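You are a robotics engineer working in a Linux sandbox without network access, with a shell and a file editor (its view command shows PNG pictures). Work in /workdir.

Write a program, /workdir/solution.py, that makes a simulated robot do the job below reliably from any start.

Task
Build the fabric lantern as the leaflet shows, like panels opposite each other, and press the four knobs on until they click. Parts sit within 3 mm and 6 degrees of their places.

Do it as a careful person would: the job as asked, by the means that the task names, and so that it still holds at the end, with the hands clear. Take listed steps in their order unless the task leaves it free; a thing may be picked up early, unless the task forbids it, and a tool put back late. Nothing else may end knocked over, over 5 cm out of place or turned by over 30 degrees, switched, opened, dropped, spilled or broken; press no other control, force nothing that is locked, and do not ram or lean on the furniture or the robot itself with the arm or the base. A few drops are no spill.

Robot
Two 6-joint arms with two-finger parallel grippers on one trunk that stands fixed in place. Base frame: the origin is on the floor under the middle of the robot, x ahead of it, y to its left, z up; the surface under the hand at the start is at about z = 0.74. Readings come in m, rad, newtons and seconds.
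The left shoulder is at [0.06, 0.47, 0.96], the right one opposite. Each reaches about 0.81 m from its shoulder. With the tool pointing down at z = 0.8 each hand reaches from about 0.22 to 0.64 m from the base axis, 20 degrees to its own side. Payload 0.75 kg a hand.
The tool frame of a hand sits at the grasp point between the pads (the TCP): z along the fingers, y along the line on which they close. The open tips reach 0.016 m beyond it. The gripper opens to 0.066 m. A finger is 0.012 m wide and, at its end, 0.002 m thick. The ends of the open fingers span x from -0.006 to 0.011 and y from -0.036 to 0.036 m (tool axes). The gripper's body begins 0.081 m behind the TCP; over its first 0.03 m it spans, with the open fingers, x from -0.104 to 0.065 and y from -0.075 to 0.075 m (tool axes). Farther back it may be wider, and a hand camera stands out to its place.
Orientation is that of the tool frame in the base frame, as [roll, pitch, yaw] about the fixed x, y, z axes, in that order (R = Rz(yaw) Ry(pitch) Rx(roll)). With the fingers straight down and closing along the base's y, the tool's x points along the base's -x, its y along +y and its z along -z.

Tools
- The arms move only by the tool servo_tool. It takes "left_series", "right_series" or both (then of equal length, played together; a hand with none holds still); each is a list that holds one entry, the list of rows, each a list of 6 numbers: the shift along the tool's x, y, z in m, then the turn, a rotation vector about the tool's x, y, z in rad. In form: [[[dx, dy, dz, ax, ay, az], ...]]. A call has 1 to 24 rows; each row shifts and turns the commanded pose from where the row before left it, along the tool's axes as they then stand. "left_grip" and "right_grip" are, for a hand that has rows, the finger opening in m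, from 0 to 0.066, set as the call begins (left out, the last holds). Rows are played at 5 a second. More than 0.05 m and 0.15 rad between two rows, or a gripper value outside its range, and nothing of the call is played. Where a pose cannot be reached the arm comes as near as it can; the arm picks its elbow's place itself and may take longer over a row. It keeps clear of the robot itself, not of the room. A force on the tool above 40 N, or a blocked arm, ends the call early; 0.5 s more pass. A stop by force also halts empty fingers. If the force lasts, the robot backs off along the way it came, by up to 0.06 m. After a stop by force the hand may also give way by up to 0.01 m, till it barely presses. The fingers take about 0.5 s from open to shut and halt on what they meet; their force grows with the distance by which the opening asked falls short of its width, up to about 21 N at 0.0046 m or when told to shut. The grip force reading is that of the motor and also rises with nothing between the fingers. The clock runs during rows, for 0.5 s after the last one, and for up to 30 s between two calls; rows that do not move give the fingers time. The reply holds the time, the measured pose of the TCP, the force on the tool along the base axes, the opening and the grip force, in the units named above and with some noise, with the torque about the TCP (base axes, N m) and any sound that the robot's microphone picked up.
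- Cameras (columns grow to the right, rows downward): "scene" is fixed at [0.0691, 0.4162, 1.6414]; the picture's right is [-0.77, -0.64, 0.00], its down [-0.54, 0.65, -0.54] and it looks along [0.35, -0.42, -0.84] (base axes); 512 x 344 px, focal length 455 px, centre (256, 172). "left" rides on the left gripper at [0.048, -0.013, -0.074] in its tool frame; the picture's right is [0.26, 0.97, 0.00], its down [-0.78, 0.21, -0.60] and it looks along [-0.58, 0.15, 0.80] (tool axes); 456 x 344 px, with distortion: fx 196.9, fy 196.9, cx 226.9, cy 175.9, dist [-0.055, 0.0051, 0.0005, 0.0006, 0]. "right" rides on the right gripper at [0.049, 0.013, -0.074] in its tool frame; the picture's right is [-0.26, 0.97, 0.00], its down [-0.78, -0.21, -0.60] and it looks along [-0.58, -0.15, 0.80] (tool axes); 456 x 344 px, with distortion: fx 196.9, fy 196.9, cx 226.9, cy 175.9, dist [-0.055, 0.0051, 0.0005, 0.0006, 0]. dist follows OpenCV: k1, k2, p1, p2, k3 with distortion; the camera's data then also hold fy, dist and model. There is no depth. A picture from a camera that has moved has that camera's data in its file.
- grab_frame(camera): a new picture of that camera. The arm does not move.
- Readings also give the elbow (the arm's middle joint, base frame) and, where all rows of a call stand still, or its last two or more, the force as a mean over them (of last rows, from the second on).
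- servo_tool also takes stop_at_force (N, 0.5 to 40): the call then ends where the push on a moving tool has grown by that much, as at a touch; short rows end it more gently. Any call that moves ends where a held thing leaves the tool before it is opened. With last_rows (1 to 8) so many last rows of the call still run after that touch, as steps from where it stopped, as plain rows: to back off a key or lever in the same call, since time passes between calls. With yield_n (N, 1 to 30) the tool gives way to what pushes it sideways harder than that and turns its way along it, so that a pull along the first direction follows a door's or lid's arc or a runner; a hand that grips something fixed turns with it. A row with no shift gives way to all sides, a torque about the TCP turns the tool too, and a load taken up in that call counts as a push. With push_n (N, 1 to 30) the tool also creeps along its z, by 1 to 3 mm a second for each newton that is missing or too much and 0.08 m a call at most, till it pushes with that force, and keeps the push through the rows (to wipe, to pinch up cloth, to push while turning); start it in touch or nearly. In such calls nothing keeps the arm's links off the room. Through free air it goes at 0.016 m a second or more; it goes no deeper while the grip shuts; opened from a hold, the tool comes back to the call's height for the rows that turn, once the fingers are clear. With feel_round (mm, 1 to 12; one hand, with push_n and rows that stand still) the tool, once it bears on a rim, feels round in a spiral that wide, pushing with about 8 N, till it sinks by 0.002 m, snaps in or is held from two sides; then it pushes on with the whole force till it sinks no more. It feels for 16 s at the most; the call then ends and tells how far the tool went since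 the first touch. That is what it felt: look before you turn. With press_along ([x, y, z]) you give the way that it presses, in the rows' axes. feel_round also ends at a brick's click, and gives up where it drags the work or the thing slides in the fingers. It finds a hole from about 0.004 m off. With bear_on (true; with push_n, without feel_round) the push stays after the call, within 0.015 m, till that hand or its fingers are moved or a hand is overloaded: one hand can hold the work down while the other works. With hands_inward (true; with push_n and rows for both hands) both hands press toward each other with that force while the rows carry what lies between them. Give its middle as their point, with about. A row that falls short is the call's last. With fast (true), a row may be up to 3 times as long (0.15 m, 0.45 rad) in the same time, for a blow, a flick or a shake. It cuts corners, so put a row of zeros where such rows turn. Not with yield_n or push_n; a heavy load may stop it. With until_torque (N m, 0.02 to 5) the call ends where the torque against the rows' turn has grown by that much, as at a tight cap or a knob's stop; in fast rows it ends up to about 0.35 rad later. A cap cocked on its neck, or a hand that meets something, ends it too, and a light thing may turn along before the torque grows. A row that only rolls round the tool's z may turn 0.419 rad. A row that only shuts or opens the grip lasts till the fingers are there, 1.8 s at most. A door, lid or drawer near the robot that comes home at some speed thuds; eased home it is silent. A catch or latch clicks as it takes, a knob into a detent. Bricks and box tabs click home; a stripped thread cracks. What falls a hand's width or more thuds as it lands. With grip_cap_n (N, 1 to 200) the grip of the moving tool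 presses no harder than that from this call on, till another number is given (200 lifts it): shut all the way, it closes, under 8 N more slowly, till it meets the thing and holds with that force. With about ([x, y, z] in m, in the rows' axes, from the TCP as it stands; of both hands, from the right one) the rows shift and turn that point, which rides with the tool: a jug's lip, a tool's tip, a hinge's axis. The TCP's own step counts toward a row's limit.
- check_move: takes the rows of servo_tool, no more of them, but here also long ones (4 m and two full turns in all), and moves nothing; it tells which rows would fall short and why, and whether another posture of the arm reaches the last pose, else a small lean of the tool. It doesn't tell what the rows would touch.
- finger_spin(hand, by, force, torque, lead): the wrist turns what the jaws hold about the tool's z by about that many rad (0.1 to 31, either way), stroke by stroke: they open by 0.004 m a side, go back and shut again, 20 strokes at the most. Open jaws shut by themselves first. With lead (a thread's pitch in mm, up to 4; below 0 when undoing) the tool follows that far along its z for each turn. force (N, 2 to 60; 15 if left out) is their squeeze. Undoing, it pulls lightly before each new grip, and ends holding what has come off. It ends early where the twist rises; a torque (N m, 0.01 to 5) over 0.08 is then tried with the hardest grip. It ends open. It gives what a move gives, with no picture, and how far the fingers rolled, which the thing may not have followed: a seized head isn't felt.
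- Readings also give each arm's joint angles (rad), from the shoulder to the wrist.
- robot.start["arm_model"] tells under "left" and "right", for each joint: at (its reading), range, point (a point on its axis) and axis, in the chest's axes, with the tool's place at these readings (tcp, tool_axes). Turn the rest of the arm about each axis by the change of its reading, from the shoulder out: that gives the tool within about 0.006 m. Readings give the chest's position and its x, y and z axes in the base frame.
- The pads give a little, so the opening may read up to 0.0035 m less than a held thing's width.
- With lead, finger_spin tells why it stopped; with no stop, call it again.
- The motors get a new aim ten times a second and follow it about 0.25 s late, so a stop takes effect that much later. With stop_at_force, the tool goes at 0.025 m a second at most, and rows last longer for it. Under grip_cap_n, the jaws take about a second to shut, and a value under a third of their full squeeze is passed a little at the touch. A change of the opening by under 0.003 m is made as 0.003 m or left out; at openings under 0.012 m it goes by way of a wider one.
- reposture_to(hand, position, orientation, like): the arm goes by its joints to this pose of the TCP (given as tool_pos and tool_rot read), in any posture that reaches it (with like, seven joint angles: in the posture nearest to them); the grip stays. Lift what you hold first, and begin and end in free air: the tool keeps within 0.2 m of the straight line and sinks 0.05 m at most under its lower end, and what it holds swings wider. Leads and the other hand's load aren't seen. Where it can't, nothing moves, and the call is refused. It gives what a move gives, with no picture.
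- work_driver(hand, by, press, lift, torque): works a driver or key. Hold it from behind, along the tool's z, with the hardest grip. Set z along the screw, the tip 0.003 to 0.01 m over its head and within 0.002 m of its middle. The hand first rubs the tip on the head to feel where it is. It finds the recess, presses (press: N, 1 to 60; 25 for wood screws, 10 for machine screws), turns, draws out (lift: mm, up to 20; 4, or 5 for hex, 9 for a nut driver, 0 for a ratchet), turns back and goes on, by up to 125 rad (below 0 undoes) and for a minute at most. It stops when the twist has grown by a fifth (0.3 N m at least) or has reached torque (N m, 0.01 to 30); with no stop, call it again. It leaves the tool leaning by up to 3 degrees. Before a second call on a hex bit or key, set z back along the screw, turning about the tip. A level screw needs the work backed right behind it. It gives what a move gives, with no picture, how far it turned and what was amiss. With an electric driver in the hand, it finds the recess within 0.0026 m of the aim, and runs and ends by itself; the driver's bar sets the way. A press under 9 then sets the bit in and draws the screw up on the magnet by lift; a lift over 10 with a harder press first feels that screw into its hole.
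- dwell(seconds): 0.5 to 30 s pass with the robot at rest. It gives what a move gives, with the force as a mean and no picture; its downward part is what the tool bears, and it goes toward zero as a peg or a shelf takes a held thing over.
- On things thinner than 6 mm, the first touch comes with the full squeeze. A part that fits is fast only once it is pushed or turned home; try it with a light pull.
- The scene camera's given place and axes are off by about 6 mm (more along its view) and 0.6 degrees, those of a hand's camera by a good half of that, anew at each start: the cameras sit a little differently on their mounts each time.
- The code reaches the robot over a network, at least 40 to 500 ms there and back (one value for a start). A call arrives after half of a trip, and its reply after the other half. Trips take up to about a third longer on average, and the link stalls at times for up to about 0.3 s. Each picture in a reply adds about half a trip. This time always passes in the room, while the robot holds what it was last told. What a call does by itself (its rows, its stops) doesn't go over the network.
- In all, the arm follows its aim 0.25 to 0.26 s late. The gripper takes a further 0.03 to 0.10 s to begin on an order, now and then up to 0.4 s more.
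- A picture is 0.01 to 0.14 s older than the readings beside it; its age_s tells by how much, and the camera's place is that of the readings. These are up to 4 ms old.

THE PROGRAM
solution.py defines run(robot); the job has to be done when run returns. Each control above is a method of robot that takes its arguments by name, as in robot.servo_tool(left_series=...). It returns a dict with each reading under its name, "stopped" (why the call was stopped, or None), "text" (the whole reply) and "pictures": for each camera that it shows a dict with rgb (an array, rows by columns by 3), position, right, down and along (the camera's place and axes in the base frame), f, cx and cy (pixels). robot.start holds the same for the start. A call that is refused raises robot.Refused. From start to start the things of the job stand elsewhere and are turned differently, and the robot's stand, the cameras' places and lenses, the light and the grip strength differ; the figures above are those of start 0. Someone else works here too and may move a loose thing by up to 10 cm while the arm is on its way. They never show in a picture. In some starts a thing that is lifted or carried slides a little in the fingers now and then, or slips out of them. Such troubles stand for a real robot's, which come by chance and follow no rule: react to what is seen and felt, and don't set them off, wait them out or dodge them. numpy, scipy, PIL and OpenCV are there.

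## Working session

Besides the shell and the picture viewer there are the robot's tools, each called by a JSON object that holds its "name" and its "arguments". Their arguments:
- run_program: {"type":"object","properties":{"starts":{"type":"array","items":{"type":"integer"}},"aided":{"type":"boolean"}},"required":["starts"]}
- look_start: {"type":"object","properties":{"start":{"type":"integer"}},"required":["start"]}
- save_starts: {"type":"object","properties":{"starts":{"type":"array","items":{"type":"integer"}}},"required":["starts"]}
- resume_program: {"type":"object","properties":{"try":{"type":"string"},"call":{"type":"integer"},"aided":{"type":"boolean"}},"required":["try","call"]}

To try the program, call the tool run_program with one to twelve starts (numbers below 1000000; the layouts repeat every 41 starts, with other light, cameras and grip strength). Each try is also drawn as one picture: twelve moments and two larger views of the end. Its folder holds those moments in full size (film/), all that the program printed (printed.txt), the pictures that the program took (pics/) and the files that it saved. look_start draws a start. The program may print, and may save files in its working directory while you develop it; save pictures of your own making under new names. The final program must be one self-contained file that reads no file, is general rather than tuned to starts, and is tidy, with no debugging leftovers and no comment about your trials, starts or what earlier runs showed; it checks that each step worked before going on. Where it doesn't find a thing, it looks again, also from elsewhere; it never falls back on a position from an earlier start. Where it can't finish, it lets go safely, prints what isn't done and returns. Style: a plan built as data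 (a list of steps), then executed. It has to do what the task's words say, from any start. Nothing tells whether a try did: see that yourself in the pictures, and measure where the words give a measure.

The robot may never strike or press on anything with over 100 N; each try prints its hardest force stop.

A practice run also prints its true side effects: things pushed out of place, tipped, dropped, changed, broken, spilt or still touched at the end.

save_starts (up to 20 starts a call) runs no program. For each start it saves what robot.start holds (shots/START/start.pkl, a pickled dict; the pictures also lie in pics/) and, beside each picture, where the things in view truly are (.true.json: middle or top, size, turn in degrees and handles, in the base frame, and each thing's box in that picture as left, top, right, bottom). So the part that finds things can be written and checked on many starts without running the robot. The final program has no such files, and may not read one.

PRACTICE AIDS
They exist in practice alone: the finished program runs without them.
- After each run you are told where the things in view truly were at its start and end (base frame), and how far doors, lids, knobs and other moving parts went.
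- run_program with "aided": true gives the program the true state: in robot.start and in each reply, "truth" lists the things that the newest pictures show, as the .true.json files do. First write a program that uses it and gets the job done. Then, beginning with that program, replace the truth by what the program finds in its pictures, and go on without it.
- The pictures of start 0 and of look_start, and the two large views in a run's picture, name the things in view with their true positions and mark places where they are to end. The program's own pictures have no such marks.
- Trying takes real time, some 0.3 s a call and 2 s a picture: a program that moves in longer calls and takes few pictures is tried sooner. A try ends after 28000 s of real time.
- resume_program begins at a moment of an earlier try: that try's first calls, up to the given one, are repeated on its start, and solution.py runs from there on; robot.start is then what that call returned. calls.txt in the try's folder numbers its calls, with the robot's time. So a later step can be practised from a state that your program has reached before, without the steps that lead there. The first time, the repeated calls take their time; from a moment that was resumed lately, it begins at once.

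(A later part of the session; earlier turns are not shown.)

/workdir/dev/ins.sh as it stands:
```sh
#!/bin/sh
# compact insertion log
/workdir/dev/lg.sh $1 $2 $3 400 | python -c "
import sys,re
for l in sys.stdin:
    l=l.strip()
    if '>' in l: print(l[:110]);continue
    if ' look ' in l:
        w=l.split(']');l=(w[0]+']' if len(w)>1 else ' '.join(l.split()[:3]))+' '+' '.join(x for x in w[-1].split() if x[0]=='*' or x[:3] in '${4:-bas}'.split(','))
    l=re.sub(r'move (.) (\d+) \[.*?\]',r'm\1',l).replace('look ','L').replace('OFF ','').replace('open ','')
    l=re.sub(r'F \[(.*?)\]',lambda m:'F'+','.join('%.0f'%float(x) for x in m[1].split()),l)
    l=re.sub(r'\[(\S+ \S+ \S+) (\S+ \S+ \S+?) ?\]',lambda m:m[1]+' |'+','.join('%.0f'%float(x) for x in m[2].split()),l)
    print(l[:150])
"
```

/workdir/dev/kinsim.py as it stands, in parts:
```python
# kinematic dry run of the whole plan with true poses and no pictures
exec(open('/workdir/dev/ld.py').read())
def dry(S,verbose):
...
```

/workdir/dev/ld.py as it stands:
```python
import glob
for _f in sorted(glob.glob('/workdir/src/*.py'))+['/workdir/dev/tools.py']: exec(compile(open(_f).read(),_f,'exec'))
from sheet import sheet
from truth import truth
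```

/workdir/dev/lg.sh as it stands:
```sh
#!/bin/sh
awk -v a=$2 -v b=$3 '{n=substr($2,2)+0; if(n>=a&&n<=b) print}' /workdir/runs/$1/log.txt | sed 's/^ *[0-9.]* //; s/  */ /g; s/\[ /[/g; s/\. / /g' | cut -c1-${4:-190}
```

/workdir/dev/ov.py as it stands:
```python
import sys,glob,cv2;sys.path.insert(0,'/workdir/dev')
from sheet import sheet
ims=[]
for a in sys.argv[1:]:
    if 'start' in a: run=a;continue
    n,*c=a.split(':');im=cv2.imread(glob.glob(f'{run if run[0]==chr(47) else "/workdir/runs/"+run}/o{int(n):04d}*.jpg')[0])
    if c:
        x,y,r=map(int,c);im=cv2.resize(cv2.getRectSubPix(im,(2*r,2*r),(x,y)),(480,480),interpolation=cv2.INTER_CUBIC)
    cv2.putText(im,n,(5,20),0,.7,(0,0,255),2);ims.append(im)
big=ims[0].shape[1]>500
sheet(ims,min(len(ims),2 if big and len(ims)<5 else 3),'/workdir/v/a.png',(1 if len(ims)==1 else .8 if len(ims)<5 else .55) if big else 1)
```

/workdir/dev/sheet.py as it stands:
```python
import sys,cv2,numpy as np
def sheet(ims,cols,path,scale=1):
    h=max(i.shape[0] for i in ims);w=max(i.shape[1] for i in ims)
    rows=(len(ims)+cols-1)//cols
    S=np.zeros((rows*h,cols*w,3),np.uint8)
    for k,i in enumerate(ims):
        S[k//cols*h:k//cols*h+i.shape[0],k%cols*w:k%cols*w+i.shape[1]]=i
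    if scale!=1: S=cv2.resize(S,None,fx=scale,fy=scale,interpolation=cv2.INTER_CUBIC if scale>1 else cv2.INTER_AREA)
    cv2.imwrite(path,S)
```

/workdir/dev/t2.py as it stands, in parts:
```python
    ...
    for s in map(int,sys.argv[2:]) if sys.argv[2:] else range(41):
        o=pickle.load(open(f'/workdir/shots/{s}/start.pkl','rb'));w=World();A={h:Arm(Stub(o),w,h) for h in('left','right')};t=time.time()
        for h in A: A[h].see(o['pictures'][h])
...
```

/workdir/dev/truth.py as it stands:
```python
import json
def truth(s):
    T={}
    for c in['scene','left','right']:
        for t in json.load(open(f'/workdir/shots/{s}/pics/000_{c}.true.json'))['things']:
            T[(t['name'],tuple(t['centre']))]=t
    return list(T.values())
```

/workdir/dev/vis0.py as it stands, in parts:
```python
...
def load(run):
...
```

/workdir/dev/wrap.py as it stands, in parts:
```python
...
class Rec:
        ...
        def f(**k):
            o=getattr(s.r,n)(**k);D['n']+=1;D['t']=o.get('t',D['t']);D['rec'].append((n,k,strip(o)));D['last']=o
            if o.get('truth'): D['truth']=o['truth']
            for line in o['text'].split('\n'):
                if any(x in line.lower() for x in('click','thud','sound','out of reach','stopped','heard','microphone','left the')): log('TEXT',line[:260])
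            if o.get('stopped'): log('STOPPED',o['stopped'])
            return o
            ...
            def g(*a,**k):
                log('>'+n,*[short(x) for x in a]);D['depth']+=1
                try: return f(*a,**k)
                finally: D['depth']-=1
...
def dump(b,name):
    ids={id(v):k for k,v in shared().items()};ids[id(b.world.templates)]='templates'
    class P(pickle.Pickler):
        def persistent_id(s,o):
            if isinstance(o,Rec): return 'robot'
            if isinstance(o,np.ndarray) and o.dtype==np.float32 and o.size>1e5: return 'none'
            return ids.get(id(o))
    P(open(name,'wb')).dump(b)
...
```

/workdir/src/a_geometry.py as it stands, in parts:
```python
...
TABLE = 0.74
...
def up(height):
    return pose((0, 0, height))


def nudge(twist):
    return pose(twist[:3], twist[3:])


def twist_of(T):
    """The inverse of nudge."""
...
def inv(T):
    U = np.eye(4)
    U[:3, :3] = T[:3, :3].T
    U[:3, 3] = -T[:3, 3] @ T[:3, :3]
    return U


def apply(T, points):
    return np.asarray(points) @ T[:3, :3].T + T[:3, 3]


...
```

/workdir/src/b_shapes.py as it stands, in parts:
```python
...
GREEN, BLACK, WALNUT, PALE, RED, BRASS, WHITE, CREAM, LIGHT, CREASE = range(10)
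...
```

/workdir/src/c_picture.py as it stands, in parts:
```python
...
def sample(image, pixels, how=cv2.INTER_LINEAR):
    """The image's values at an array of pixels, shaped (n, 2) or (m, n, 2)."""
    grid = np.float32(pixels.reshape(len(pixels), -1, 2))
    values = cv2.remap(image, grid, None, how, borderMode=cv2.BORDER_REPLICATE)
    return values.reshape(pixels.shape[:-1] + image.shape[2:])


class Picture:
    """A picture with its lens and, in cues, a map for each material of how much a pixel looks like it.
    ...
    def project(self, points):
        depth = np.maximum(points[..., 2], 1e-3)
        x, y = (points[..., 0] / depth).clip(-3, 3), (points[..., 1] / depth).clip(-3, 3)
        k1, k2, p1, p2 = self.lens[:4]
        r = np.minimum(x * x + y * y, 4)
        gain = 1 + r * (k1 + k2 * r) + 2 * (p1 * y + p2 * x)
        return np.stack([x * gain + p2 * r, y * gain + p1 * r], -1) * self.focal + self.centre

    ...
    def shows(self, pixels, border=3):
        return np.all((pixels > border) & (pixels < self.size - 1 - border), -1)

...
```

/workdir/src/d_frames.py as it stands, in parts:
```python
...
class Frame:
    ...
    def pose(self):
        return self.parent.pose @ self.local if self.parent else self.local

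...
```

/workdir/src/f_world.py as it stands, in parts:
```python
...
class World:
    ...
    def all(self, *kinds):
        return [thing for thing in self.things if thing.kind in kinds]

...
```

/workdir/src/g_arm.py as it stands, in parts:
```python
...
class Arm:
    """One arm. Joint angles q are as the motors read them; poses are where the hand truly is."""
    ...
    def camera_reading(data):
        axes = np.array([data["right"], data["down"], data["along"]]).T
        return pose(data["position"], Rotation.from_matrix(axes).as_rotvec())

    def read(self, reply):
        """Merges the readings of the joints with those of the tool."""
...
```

View /workdir/v/a.png

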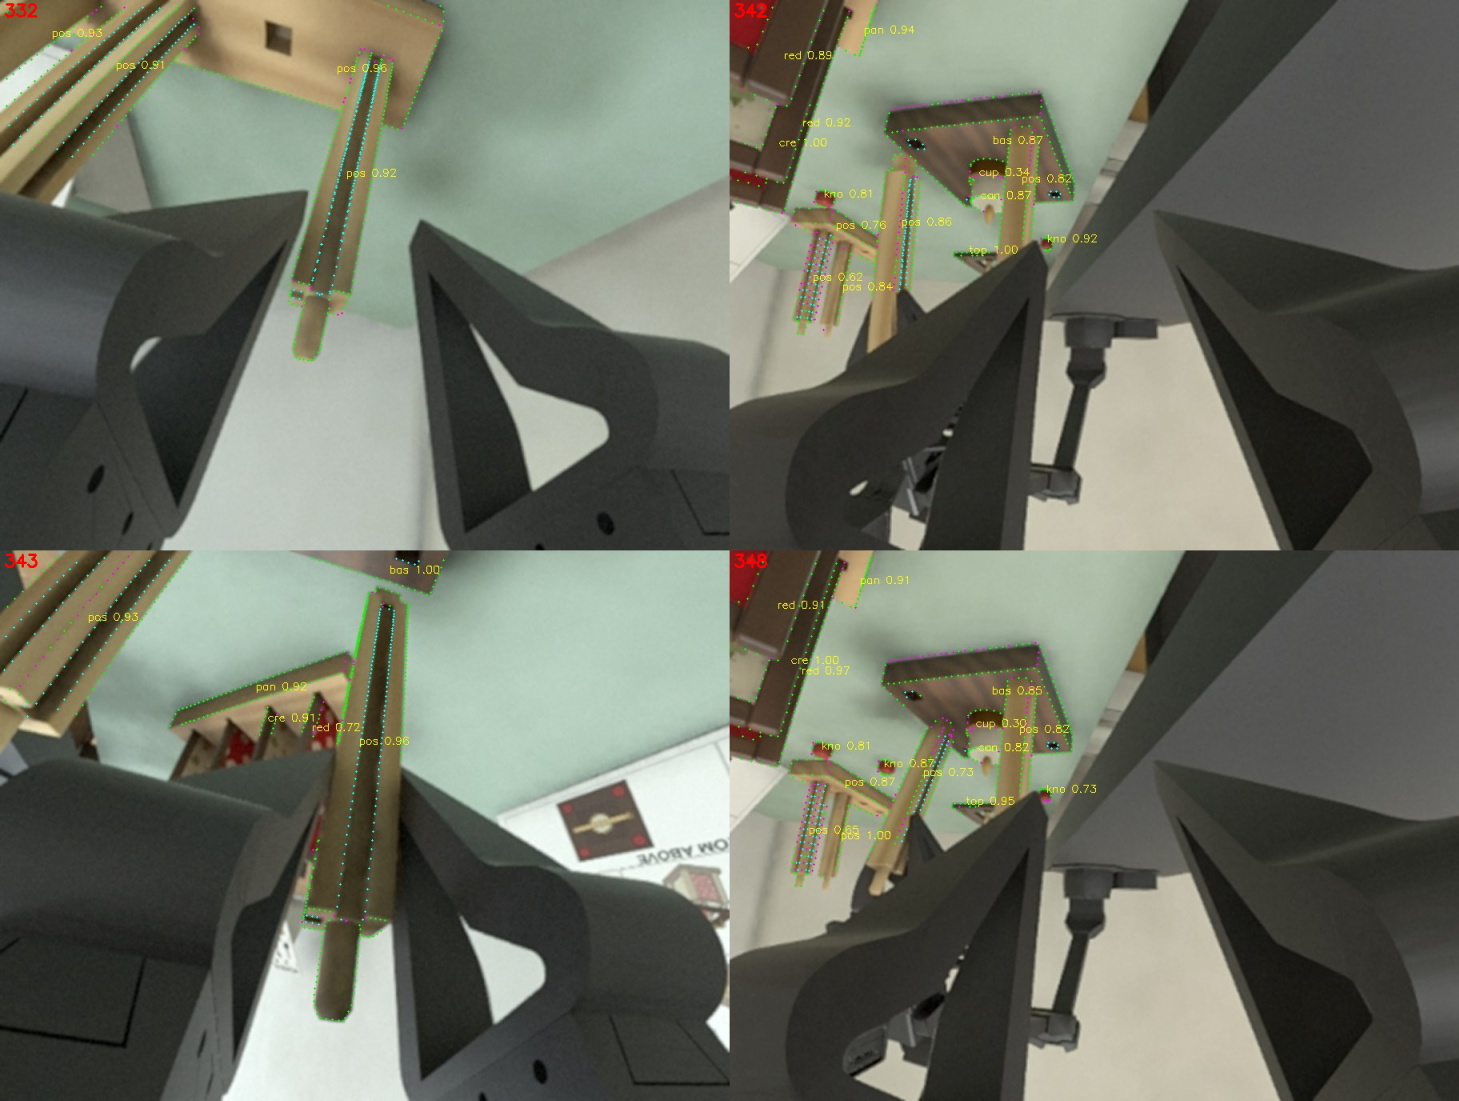

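```bash
cd /workdir && cat > dev/mv.py <<'EOF'
import pickle,sys,numpy as np
np.set_printoptions(suppress=True,precision=0,linewidth=200)
rec,M=pickle.load(open(f'/workdir/runs/{sys.argv[1]}/rec2.pkl','rb'));f=lambda x:' '.join('%.0f'%(1e3*v) for v in x)
for side,st,goal,cmd,q,_,pace,held,n,way,l in M:
    if int(sys.argv[2])<=n<=int(sys.argv[3]): print(n,side,'goal',f(goal),'| step',f(goal-st),'| lead',f(cmd-goal),'| miss',f(q-goal))
EOF
python dev/mv.py 021_start7 331 353; python - <<'EOF'
import pickle,glob,numpy as np
np.set_printoptions(suppress=True,precision=1,linewidth=200)
R=[]
for p in glob.glob('runs/021*/rec2.pkl'):
    R+=[(m[2][2],*(m[4]-m[2])) for m in pickle.load(open(p,'rb'))[1] if m[-1]>=.3]
R=np.array(R)
for a,b in ((.5,.7),(.7,.8),(.8,.9),(.9,1),(1,1.2),(1.2,1.5),(1.5,3)):
    s=R[(R[:,0]>a)&(R[:,0]<=b),1:]*1e3;print(a,len(s),len(s) and s.mean(0),len(s) and s.std(0))
EOF
```

```text
331 1 goal 433 218 1836 -398 769 918 | step 11 -4 -40 7 60 -19 | lead 3 -23 -25 -3 1 -5 | miss -25 8 74 -7 -113 18
333 1 goal 406 321 1826 -427 675 938 | step -2 7 -2 -2 -6 2 | lead -2 -7 -28 -8 0 6 | miss -18 19 52 -23 -101 31
334 1 goal 406 321 1826 -427 675 938 | step -2 7 -2 -2 -6 2 | lead 5 -14 -35 -1 8 -2 | miss -15 8 50 -6 -97 17
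335 1 goal 406 321 1826 -427 675 938 | step -2 7 -2 -2 -6 2 | lead 11 -18 -41 2 14 -8 | miss -13 3 46 1 -94 4
336 1 goal 406 321 1826 -427 675 938 | step -2 7 -2 -2 -6 2 | lead 16 -19 -46 1 18 -9 | miss -6 1 42 -11 -89 17
338 1 goal 399 272 1830 -392 668 898 | step 0 -25 -19 22 41 -27 | lead 18 -26 -50 -1 3 -8 | miss -7 11 48 -4 -111 13
339 -1 goal 87 -421 1920 -0 1643 87 | step -912 -594 119 -87 503 1113 | lead -1 -8 -3 1 1 6 | miss -3 2 -5 -0 8 -3
340 1 goal 1065 775 977 67 943 -128 | step 636 706 -951 407 223 -992 | lead 6 -22 -52 2 2 -8 | miss 8 -69 123 8 -130 -12
341 -1 goal 281 -234 2494 915 1030 -2380 | step 199 187 577 915 -623 -2464 | lead 2 4 -1 9 -6 -10 | miss -7 0 -4 -9 3 5
344 1 goal 1074 818 914 33 1008 -113 | step -2 2 6 1 -8 -2 | lead 18 -20 -6 7 21 -6 | miss 17 -63 137 12 -97 -13
345 1 goal 1074 818 914 33 1008 -113 | step -2 2 6 1 -8 -2 | lead 11 -13 -13 0 28 1 | miss 17 -55 120 4 -83 -0
346 1 goal 1074 818 914 33 1008 -113 | step -2 2 6 1 -8 -2 | lead 5 -7 -19 -2 34 2 | miss 12 -53 118 7 -79 -6
347 1 goal 1074 818 914 33 1008 -113 | step -2 2 6 1 -8 -2 | lead 0 -2 -24 -5 39 4 | miss 6 -49 118 4 -79 1
350 1 goal 1065 641 1360 148 438 -230 | step -2 4 3 3 -7 -3 | lead -2 3 -27 1 40 4 | miss 2 -17 57 58 -63 -51
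351 1 goal 1065 641 1360 148 438 -230 | step -2 4 3 3 -7 -3 | lead -3 10 -34 -7 47 11 | miss -2 -10 45 53 -58 -44
352 1 goal 1065 641 1360 148 438 -230 | step -2 4 3 3 -7 -3 | lead -2 15 -40 -13 53 17 | miss -1 -8 44 37 -51 -28
353 1 goal 1065 641 1360 148 438 -230 | step -2 4 3 3 -7 -3 | lead -1 18 -45 -17 58 22 | miss 0 -3 41 28 -49 -16
0.5 1 [-1.3 -5.6  8.7  6.  -8.  -3.3] [0. 0. 0. 0. 0. 0.]
0.7 98 [  0.  -19.2  22.3   0.6 -12.2   0.1] [ 1.5 50.8 29.4  3.3 24.2  3.5]
0.8 67 [ -0.  -17.2  23.4  -0.8 -26.8   7. ] [ 3.  36.6 46.7  6.6 50.6 18.2]
0.9 142 [-0.  -1.3  3.3  0.3 -2.1 -0.1] [ 2.6  9.7 21.3  2.6 14.8  3.2]
1 133 [ 0.2 -2.7  2.5  1.1 -3.7  0.2] [ 1.4 15.6 16.5  6.5 22.1  4. ]
1.2 81 [ 0.  -0.7  1.6  1.2 -2.5 -1.3] [ 1.7  3.2 11.1 10.7 12.4  9.1]
1.5 183 [-0.3  4.2 -0.5 -0.1  4.9 -1.6] [ 3.6 15.3  9.7  7.3 24.2 10.8]
```

```bash
cd /workdir && grep -h "out of reach" runs/021_start7/log.txt | head -1 | cut -c1-330; python dev/mv.py 021_start7 234 239; python - <<'EOF'
import pickle,glob,numpy as np
np.set_printoptions(suppress=True,precision=1,linewidth=200)
R=[]
for p in sorted(glob.glob('runs/021*/rec2.pkl')):
    rec,M=pickle.load(open(p,'rb'))
    if '7/' in p: print([l for l in rec[237][2]['text'].split('\n') if 'reach' in l]);M=[m for m in M if m[8]<237]
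    print(p[5:15],[(m[8],int(abs(m[4]-m[2]).argmax()),int(1e3*abs(m[4]-m[2]).max())) for m in M if abs(m[4]-m[2]).max()>.03 and m[-1]>0][:14])
    R+=[(m[2][2],*(m[4]-m[2])) for m in M if m[-1]>=.3 and abs(m[4]-m[2]).max()<.03]
R=np.array(R)
for a,b in ((.5,.8),(.8,.9),(.9,1),(1,1.2),(1.2,1.5),(1.5,3)):
    s=R[(R[:,0]>a)&(R[:,0]<=b),1:]*1e3;print(a,len(s),len(s) and s.mean(0),len(s) and s.std(0))
EOF
python dev/mv.py 021_start6 208 214
```

```text
 480.2 c237    TEXT left hand out of reach, approached as far as the arm can: row 1 (row 1: the arm can't take that pose from this posture; short by 0.0 m and 0.07 rad)
234 1 goal 1263 680 1298 -109 529 160 | step 2 12 10 1 -23 5 | lead -4 -10 -1 -5 -10 10 | miss -3 -3 2 -4 -7 4
239 1 goal 87 -421 1920 -0 1643 87 | step -1153 -880 662 93 1260 -115 | lead -4 -11 -0 -5 1 -5 | miss -79 -32 123 26 -100 -84
021_start1 []
021_start3 [(249, 2, 35), (611, 3, 30), (631, 1, 56)]
021_start4 [(469, 5, 43), (545, 2, 37), (570, 2, 37), (721, 5, 30), (735, 3, 31)]
021_start5 [(464, 2, 34)]
021_start6 [(183, 5, 40), (381, 3, 54), (492, 2, 35), (506, 4, 30)]
["left hand out of reach, approached as far as the arm can: row 1 (row 1: the arm can't take that pose from this posture; short by 0.0 m and 0.07 rad)"]
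021_start7 []
0.5 51 [ 0.1  0.1  0.2  0.1 -0.6  0. ] [1.5 3.4 7.7 3.4 6.4 4.1]
0.8 51 [-0.2  1.3 -1.7  0.1  0.3 -0.1] [1.5 4.7 7.8 2.9 6.2 3. ]
0.9 138 [-0.4  0.2 -0.2  0.2  0.3  0. ] [1.2 3.1 5.7 2.3 4.6 3. ]
1 129 [ 0.2 -0.1 -0.3  0.   0.1  0.2] [1.4 3.5 5.3 2.2 4.5 4. ]
1.2 77 [ 0.  -0.3 -0.7 -1.   0.2  0.5] [1.7 2.3 3.9 3.7 3.3 3.8]
1.5 127 [ 0.3 -0.9 -0.1  0.2  0.1 -0.5] [1.8 2.8 3.5 4.5 3.8 5. ]
208 1 goal 1243 732 948 -59 1516 1605 | step 931 121 92 -0 -206 2732 | lead 6 -10 -0 3 -2 6 | miss 6 5 -9 1 3 1
209 -1 goal 448 132 2503 1618 676 -1986 | step -180 -100 106 -180 439 -638 | lead -2 -20 -2 3 5 -2 | miss 2 -6 2 -4 -2 7
212 1 goal 1241 743 964 -60 1492 1612 | step -2 2 7 -1 -9 2 | lead -5 -11 2 2 -2 6 | miss 2 2 1 -0 -4 4
213 1 goal 1241 743 964 -60 1492 1612 | step -2 2 7 -1 -9 2 | lead -6 -12 1 4 -0 4 | miss -1 1 1 2 -0 -1
```

```bash
cd /workdir && for s in "3 455 466" "4 539 549" "6 448 459"; do set -- $s; dev/lg.sh 021_start$1 $2 $3 130 | grep -E "open (8|9|10)\.|again" | cut -c1-100; done; dev/lg.sh 021_start5 36 63 150 | grep -v "move\|park"; dev/ins.sh 021_start1 114 134 cup | cut -c1-100; python dev/ov.py 021_start5 41 55 021_start1 123 124 021_start4 549 548
```

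```text
c460 move l 1 [489.8 66.1 789.4] F [-9 8.8 1.2] open 9.0 
c461 move l 6 [489.6 68.3 816.6] F [-0.4 -0.9 -5.1] open 9.0 
c462 move l 22 [298.6 -79.8 990.6] F [0.6 -0.3 3.6] open 9.0 
c466 again OFF [-1.6 1.8 34.5 21.7 5.2 -2.8] *top:87 *top:94
c542 move l 1 [304.7 166.1 789.2] F [3.2 -2 5 ] open 8.9 
c543 move l 6 [305 165.8 819.7] F [1 -0.5 -5.9] open 8.9 
c545 move l 32 [300.4 -75 986.1] F [-6.9 17.4 -5.8] open 8.9 
c548 again OFF [-0.7 -5.1 34.6 -6.3 0.1 -7.8] *top:79/84 *top:91
c549 move l 7 [302.2 -73.4 973 ] F [7 -19.8 3.4] open 8.9 OFF [2.4 -2.9 21 1.1 0.1 2 ]
c452 move l 1 [399.8 198.3 790.8] F [-5.3 3.1 2.6] open 9.0 
c453 move l 6 [400 196.9 823 ] F [0.8 -0.1 -6.3] open 9.0 
c455 move l 20 [294.2 -72.1 979.2] F [1 -3.1 2.6] open 9.0 
c459 again OFF [-4.9 2.7 22.5 22.6 2.3 -12.8] *top:66/80 *top:88
c36 look r cre:99 RK:87 red:89 cre:99 red:86 bas:93 top:90 can:86 kno:100 kno:100 kno:100 kno:100
c36 ===== lay the base between the arms
c36 >bring_base 
c36 >set_aside candle[281 -137 769.]
c36 >seize candle[281 -137 769.] right cost 1.2 lean 0 goal [295 -285 740.]
c39 look r bas:78/82 can:100 kno:100 kno:100
c42 >carry_over right 0.03
c44 look r RK:100 red:86 *can:91 bas:78/79 RK:89
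c46 >let_go right 
c49 look r RK:100 red:90 bas:79/79 can:97 RK:84 pos!:74 pos!:64/64 kno:100 kno:100
c49 >set_aside knob[393 -111 749.]
c49 >seize knob[393 -111 749.] right cost 4.0 lean 0 goal [445 -185 740.]
c52 look r bas:88 RK:100 RK:85 pos:71/71 kno!:10/8
c52 >bring_base 
c52 >set_aside knob[393 -111 749.]
c52 >seize knob[393 -111 749.] right cost 4.5 lean 0 goal [445 -185 740.]
c55 >forget knob[393 -111 749.]
c55 look r bas:91 RK:100 red:93 can!:100 kno!:10/9 kno:100
c55 >bring_base 
c55 >seize base[520 -63 752.] right cost 2.4 lean 16 goal [290 -70 740.]
c58 look r bas:98 pos:90 RK:100
c62 TEXT heard: thud
c62 >let_go right 
c114 Ll -0.7 -0.2 9.1 |3,7,3 *cup:79/87
c115 Lr -1 0.2 8.6 |3,8,3 *cup:82
c115 again -1 0.2 8.6 |4,8,3 *cup:79/83 *cup:82
c116 mr F-0,-0,1 42.5 -1.6 0.4 9.9 |4,3,0
c117 mr F1,2,3 42.5 0.4 -0.8 10.2 |-1,-2,-3
c118 mr F1,1,3 42.5 0.4 -0.9 10.3 |-1,1,3
c119 mr F1,2,2 42.5 0.2 -0.6 9.3 |-2,-3,-3
c120 Ll 0.2 -0.5 9.4 |-1,-3,-3 *cup:82
c121 Lr -0 -0.3 9.1 |0,-1,-2 *cup:81
c121 again -0 -0.3 9.1 |1,-1,-2 *cup:82 *cup:81
c122 mr F1,2,2 42.5 0.1 1 1.6 |1,-1,0
c123 mr F0,0,6 42.5 0.3 0.8 -1.5 |0,-2,0
c124 mr F-5,-9,1 42.5 1.1 0.3 -1.2 |-0,-4,3
c124 >let_go right
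c125 mr F1,2,-0 61.4
c126 mr F-0,-1,-7 61.4
c127 Ll 0.4 0.5 -3.1 |-9,-6,0 cup:79/76
c128 Lr 1.6 1.5 -2.7 |-18,-8,-0 cup:92
c128 >examine cup[290 -69 765.]
c129 mr F6,10,-1 61.4
c130 Lr 1.4 1.3 -2.8 |-18,-8,-0 cup:85
c130 >examine cup[290 -69 765.]
c131 mr F3,2,2 61.4
c132 Lr 1.4 1.1 -2.9 |-20,-6,-0 cup:96
c132 >examine cup[290 -69 765.]
c133 mr F-0,-1,-6 61.4
c134 Lr 1.4 1.1 -2.9 |-21,-6,-0 cup:90
c134 >fit cup[0 0 18.]
c134 >set_aside cup[290 -69 765.]
c134 >fit cup[0 0 18.]
c134 >set_aside cup[290 -69 765.]
c134 >fit cup[0 0 18.]
c134 >set_aside cup[290 -69 765.]
c134 ===== take the hands away
c134 >withdraw
c134 >park leftTraceback (most recent call last):
  File "/workdir/dev/ov.py", line 6, in <module>
    n,*c=a.split(':');im=cv2.imread(glob.glob(f'{run if run[0]==chr(47) else "/workdir/runs/"+run}/o{int(n):04d}*.jpg')[0])
                                    ~~~~~~~~~~~~~~~~~~~~~~~~~~~~~~~~~~~~~~~~~~~~~~~~~~~~~~~~~~~~~~~~~~~~~~~~~~~~~~~~~~~^^^
IndexError: list index out of range
```

```bash
cd /workdir && cat > dev/tr.py <<'EOF'
# changes of the true places over a run: tr.py RUN name-part [from to]
import pickle,sys,numpy as np
rec,_=pickle.load(open(f'/workdir/runs/{sys.argv[1]}/rec2.pkl','rb'));seen=[]
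a,b=map(int,sys.argv[3:5]) if sys.argv[3:] else (0,1e9);tol=float(sys.argv[5]) if sys.argv[5:] else 8
for n,(name,k,o) in enumerate(rec):
    for t in o.get('truth') or []:
        c=np.array(t['centre'])*1e3
        if a<=n<=b and sys.argv[2] in t['name'] and all(np.linalg.norm(c-s)>tol for s in seen): seen.append(c);print('c%d'%n,*c.astype(int),'t%d'%t['tilt'] if t['tilt'] else '',end='| ')
print()
EOF
python dev/tr.py 021_start5 knob; python dev/tr.py 021_start4 knob 0 570;python dev/tr.py 021_start6 knob 0 490;python dev/tr.py 021_start7 knob; python dev/tr.py 021_start1 base 60 140 1; python dev/ov.py 021_start5 52 58 021_start1 128 021_start4 79 021_start6 185 021_start7 157
```

```text
c0 373 57 749 | c0 398 -105 749 | c0 273 163 749 | c0 574 -226 749 | c51 380 -71 749 t1| c52 366 -45 749 | c53 362 -36 749 | c125 373 60 782 t1| c126 501 -181 781 | c128 499 -180 755 | c149 149 -84 57 t85| 
c0 317 -29 749 | c0 304 -88 749 | c0 482 -143 749 | c0 444 96 749 | c51 220 -111 749 | c85 316 -29 779 | c86 444 -188 778 | c88 445 -188 756 | 
c0 281 -51 749 | c0 472 55 749 | c0 554 17 749 | c0 607 -58 749 | c71 279 -50 781 t1| c72 369 -203 778 t1| c74 367 -205 753 t2| c183 377 -269 749 | 
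c0 262 -73 749 | c0 450 120 749 | c0 213 170 749 | c0 518 85 749 | c71 260 -72 779 t1| c72 507 -419 832 t9| c73 469 -430 780 | c75 467 -430 753 | 
c60 573 -4 752 | c71 476 -32 752 | c72 378 -39 752 | c78 380 -39 752 | c88 287 -67 753 t1| c89 287 -67 751 t3| 
```

View /workdir/v/a.png

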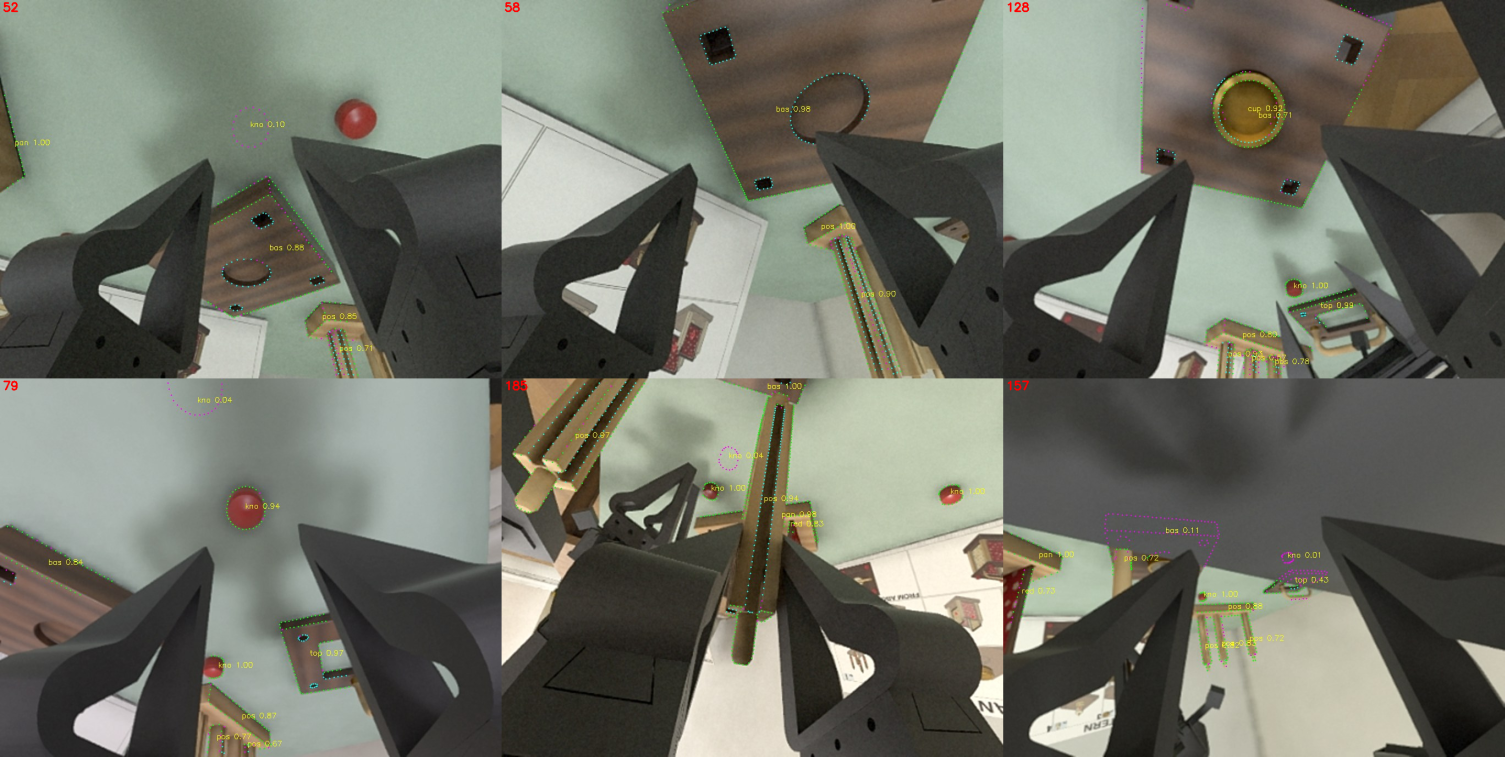

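```bash
cd /workdir && export OMP_NUM_THREADS=1 && cat > dev/d5.py <<'EOF'
exec(open('/workdir/dev/ld.py').read())
ims=[];E={}
for s in range(41):
    o=pickle.load(open(f'/workdir/shots/{s}/start.pkl','rb'));d=dict(o['pictures']['scene']);d['dist']=d.get('dist',[0]*5)
    p=Picture(d,(135,152,130));C=Arm.camera_reading(d)
    G=np.array([[(x,y,TABLE) for y in np.arange(.6,-.7,-.005)] for x in np.arange(.8,.05,-.005)])
    px=p.project(apply(inv(C),G));g=sample(p.cues[GREEN],px)>.5
    im=np.uint8(sample(p.rgb,px)*p.shows(px)[...,None])[...,::-1].copy();cv2.putText(im,str(s),(3,15),0,.5,(0,0,255));cv2.circle(im,(134,102),3,(0,0,255),-1);ims.append(im)
    e=[G[g[:,j:j+10].mean(1)>.5,0,0].min(initial=1) for j in (100,130,160)];E[s]=e
    print(s,*['%.0f'%(100*x) for x in e],end=' | ')
pickle.dump(E,open('/tmp/edges.pkl','wb'))
sheet([ims[s] for s in sorted(E,key=lambda s:-E[s][1])[::4]][:10],5,'v/a.png',1.1)
EOF
python dev/d5.py; dev/lg.sh 021_start7 150 158 100 | grep "move r"
```

```text
0 19 19 19 | 1 28 28 28 | 2 25 20 20 | 3 24 24 39 | 4 19 19 19 | 5 22 22 38 | 6 28 23 23 | 7 18 18 18 | 8 20 18 18 | 9 25 25 54 | 10 100 100 100 | 11 23 23 23 | 12 23 23 23 | 13 24 24 24 | 14 25 26 25 | 15 26 27 45 | 16 19 19 19 | 17 22 22 22 | 18 22 22 22 | 19 24 25 25 | 20 17 17 17 | 21 22 22 23 | 22 23 23 23 | 23 26 26 53 | 24 18 18 19 | 25 20 20 20 | 26 26 34 29 | 27 30 28 28 | 28 18 18 46 | 29 17 17 18 | 30 17 17 17 | 31 17 18 18 | 32 18 18 18 | 33 28 28 28 | 34 23 23 23 | 35 18 19 19 | 36 18 100 33 | 37 32 21 20 | 38 29 29 29 | 39 30 23 22 | 40 31 17 17 | c151 move r 16 [71.5 -144.8 894 ] F [-0.8 0.8 3.2] open 56.1 
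```

View /workdir/v/a.png

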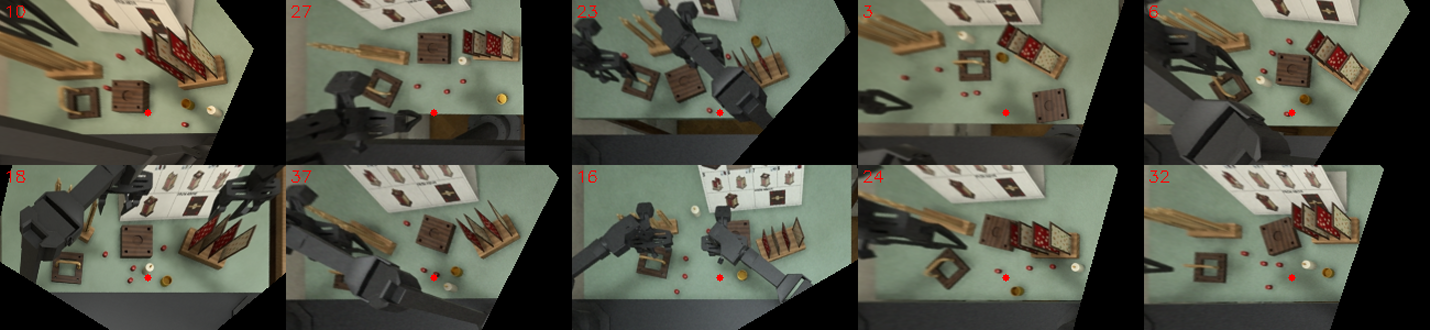

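```bash
cd /workdir && dev/ins.sh 021_start6 213 226 | cut -c1-90; dev/ins.sh 021_start4 270 290 | cut -c1-90; python dev/ov.py 021_start6 214 215 021_start4 270 271
```

```text
c213 ml F-1,2,1 17.2 -0.4 -0.4 19.2 |-2,2,0
c214 Lr -0.4 -0.8 19.2 |-3,2,0 bas:81 *pos:75/75
c215 Ll -2.1 -0.9 18.5 |-3,6,0 *pos:88 bas:94
c215 again -2.1 -0.8 18.4 |-2,6,0 *pos:71/77 *pos:88
c216 ml F0,-1,4 17.2 -0.4 -0.5 20.9 |-2,3,2
c217 ml F-0,-1,3 17.2 2 0.1 21.2 |0,-7,-3
c218 ml F0,-5,3 17.2 -0.9 1.6 18.2 |1,1,-1
c219 ml F1,-4,3 17.2 -0.8 0.1 18.5 |1,1,5
c220 Lr -0.7 -0.3 18.5 |-1,1,6 bas:80 *pos:77/79
c221 Ll -1.9 -0.5 18.1 |1,2,4 *pos:88 bas:91
c221 again -1.9 -0.3 18.1 |2,2,4 *pos:79/81 *pos:88
c222 ml F-0,-3,4 17.2 0.9 0.2 20.8 |0,-3,-1
c223 ml F-0,1,2 17.2 -1.9 0.9 20.1 |2,7,-1
c224 ml F1,-3,3 17.2 1 -1 21.3 |-1,-4,5
c225 ml F1,-2,2 17.2 -0.1 0.3 20.2 |0,-0,-3
c226 Lr -0.1 -0.1 20.2 |-1,-0,-2 bas:81 *pos:81
c271 mr F-4,-1,2 56.1
c272 Lr -0.1 -2.5 27 |-14,-1,-3 bas:98 *pos:83
c273 Ll 0.4 -1.8 27.4 |-5,-9,0 *pos:87 bas:85
c273 again 0.4 -1.9 27.4 |-5,-9,-0 *pos:83 *pos:87
c274 ml F1,-4,3 17.5 0.1 0.6 19 |1,2,-4
c275 ml F3,-6,2 17.5 0.3 -1.1 17.6 |-3,2,-1
c276 ml F2,-6,3 17.5 1.4 -0.4 19.4 |-1,-1,-1
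c277 ml F-3,3,1 17.5 1.2 -0.1 21.8 |-1,0,-6
c278 Lr 1.1 -0.2 21.8 |-1,0,-6 bas:98 *pos:77/82
c279 Ll 1.2 0.1 21.5 |-2,-1,-5 *pos:87 bas:90
c279 again 1.2 0.1 21.5 |-3,-1,-5 *pos:77/82 *pos:87
c280 ml F-3,3,0 17.5 0.7 -1.1 19.8 |-4,2,-7
c281 ml F1,-3,2 17.5 0.6 1.1 20.3 |2,2,4
c282 ml F1,-3,4 17.5 0.8 1.5 22.1 |3,-2,-3
c283 ml F-0,-3,3 17.5 0.6 0.8 21.3 |1,-2,-3
c284 Lr 0.5 0.9 21.3 |1,-2,-3 bas:93 *pos:80/84
c285 Ll 0.4 0.9 21.3 |-1,-2,-3 *pos:87 bas:85
c285 again 0.4 0.9 21.3 |-1,-2,-3 *pos:81 *pos:87
c286 ml F1,-3,6 17.5 0.4 0.4 15.1 |2,-2,-2
c287 ml F-1,0,-4 17.5 0.3 0.3 25.1 |-3,-2,2
c288 Lr 0.2 0.3 26.1 |-5,-2,2 bas:95 *pos:91
c289 Ll 0.1 0.7 26.2 |-3,-3,3 *pos:86 bas:87
c289 again 0.1 0.7 26.2 |-3,-3,3 *pos:90 *pos:87
c290 ml F2,-4,2 17.5 0.3 -0.8 18 |-0,-0,3Traceback (most recent call last):
  File "/workdir/dev/ov.py", line 6, in <module>
    n,*c=a.split(':');im=cv2.imread(glob.glob(f'{run if run[0]==chr(47) else "/workdir/runs/"+run}/o{int(n):04d}*.jpg')[0])
                                    ~~~~~~~~~~~~~~~~~~~~~~~~~~~~~~~~~~~~~~~~~~~~~~~~~~~~~~~~~~~~~~~~~~~~~~~~~~~~~~~~~~~^^^
IndexError: list index out of range
```

View /workdir/v/a.png

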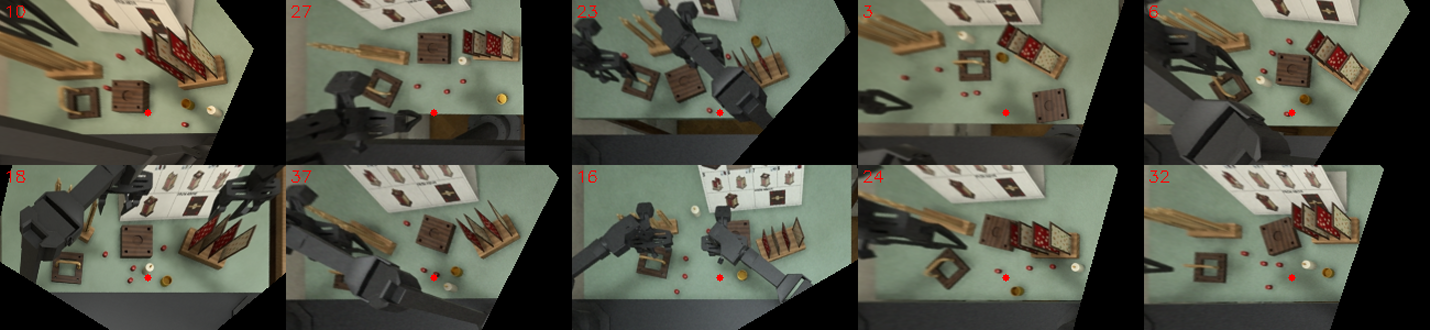

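```bash
cd /workdir && export OMP_NUM_THREADS=1 && cat > dev/d6.py <<'EOF'
exec(open('/workdir/dev/ld.py').read())
np.set_printoptions(suppress=True,precision=2,linewidth=200)
for run in ('021_start6','021_start4','021_start7'):
    rec,_=pickle.load(open(f'runs/{run}/rec2.pkl','rb'));L=[];last=None
    for n,(name,k,o) in enumerate(rec[:330]):
        if 'left_tool_pos' in o: last=pose(o['left_tool_pos'],Rotation.from_euler('xyz',o['left_tool_rot']).as_rotvec());mv='left_series' in k
        if name=='grab_frame' and k['camera']=='left' and mv and n>140: L.append((n,last,Arm.camera_reading(o['pictures']['left'])))
    M0=inv(L[0][1])@L[0][2];M=M0@nudge(np.median([twist_of(inv(M0)@inv(a)@b) for _,a,b in L],0))
    d=np.array([((b@inv(M)-a)@up(.13))[:3,3] for _,a,b in L])*1e3;d0=np.array([((b@inv(M)-a))[:3,3] for _,a,b in L])*1e3
    print(run,len(L),d.std(0),d0.std(0),M[:3,3]*1e3,twist_of(M)[3:]*1e3)
    import types
    if '6' in run: print([(n,x) for (n,_,_),x in zip(L,d) if 210<n<230])
EOF
python dev/d6.py; python dev/ov.py 021_start6 214 215 021_start4 284 285
```

```text
021_start6 33 [0.43 0.45 0.36] [0.35 0.36 0.36] [ 49.36 -12.74 -72.94] [-544.31 -418.27 1265.48]
[(215, array([-0.21,  1.14, -0.38])), (221, array([ 0.21,  0.33, -0.12])), (227, array([-0.3 ,  0.39, -0.11]))]
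021_start4 30 [0.45 0.39 0.46] [0.39 0.35 0.44] [ 47.95 -13.18 -72.85] [-543.24 -417.14 1263.59]
021_start7 20 [0.3  0.41 0.68] [0.27 0.31 0.62] [ 48.5  -13.23 -72.88] [-544.13 -417.99 1264.14]
```

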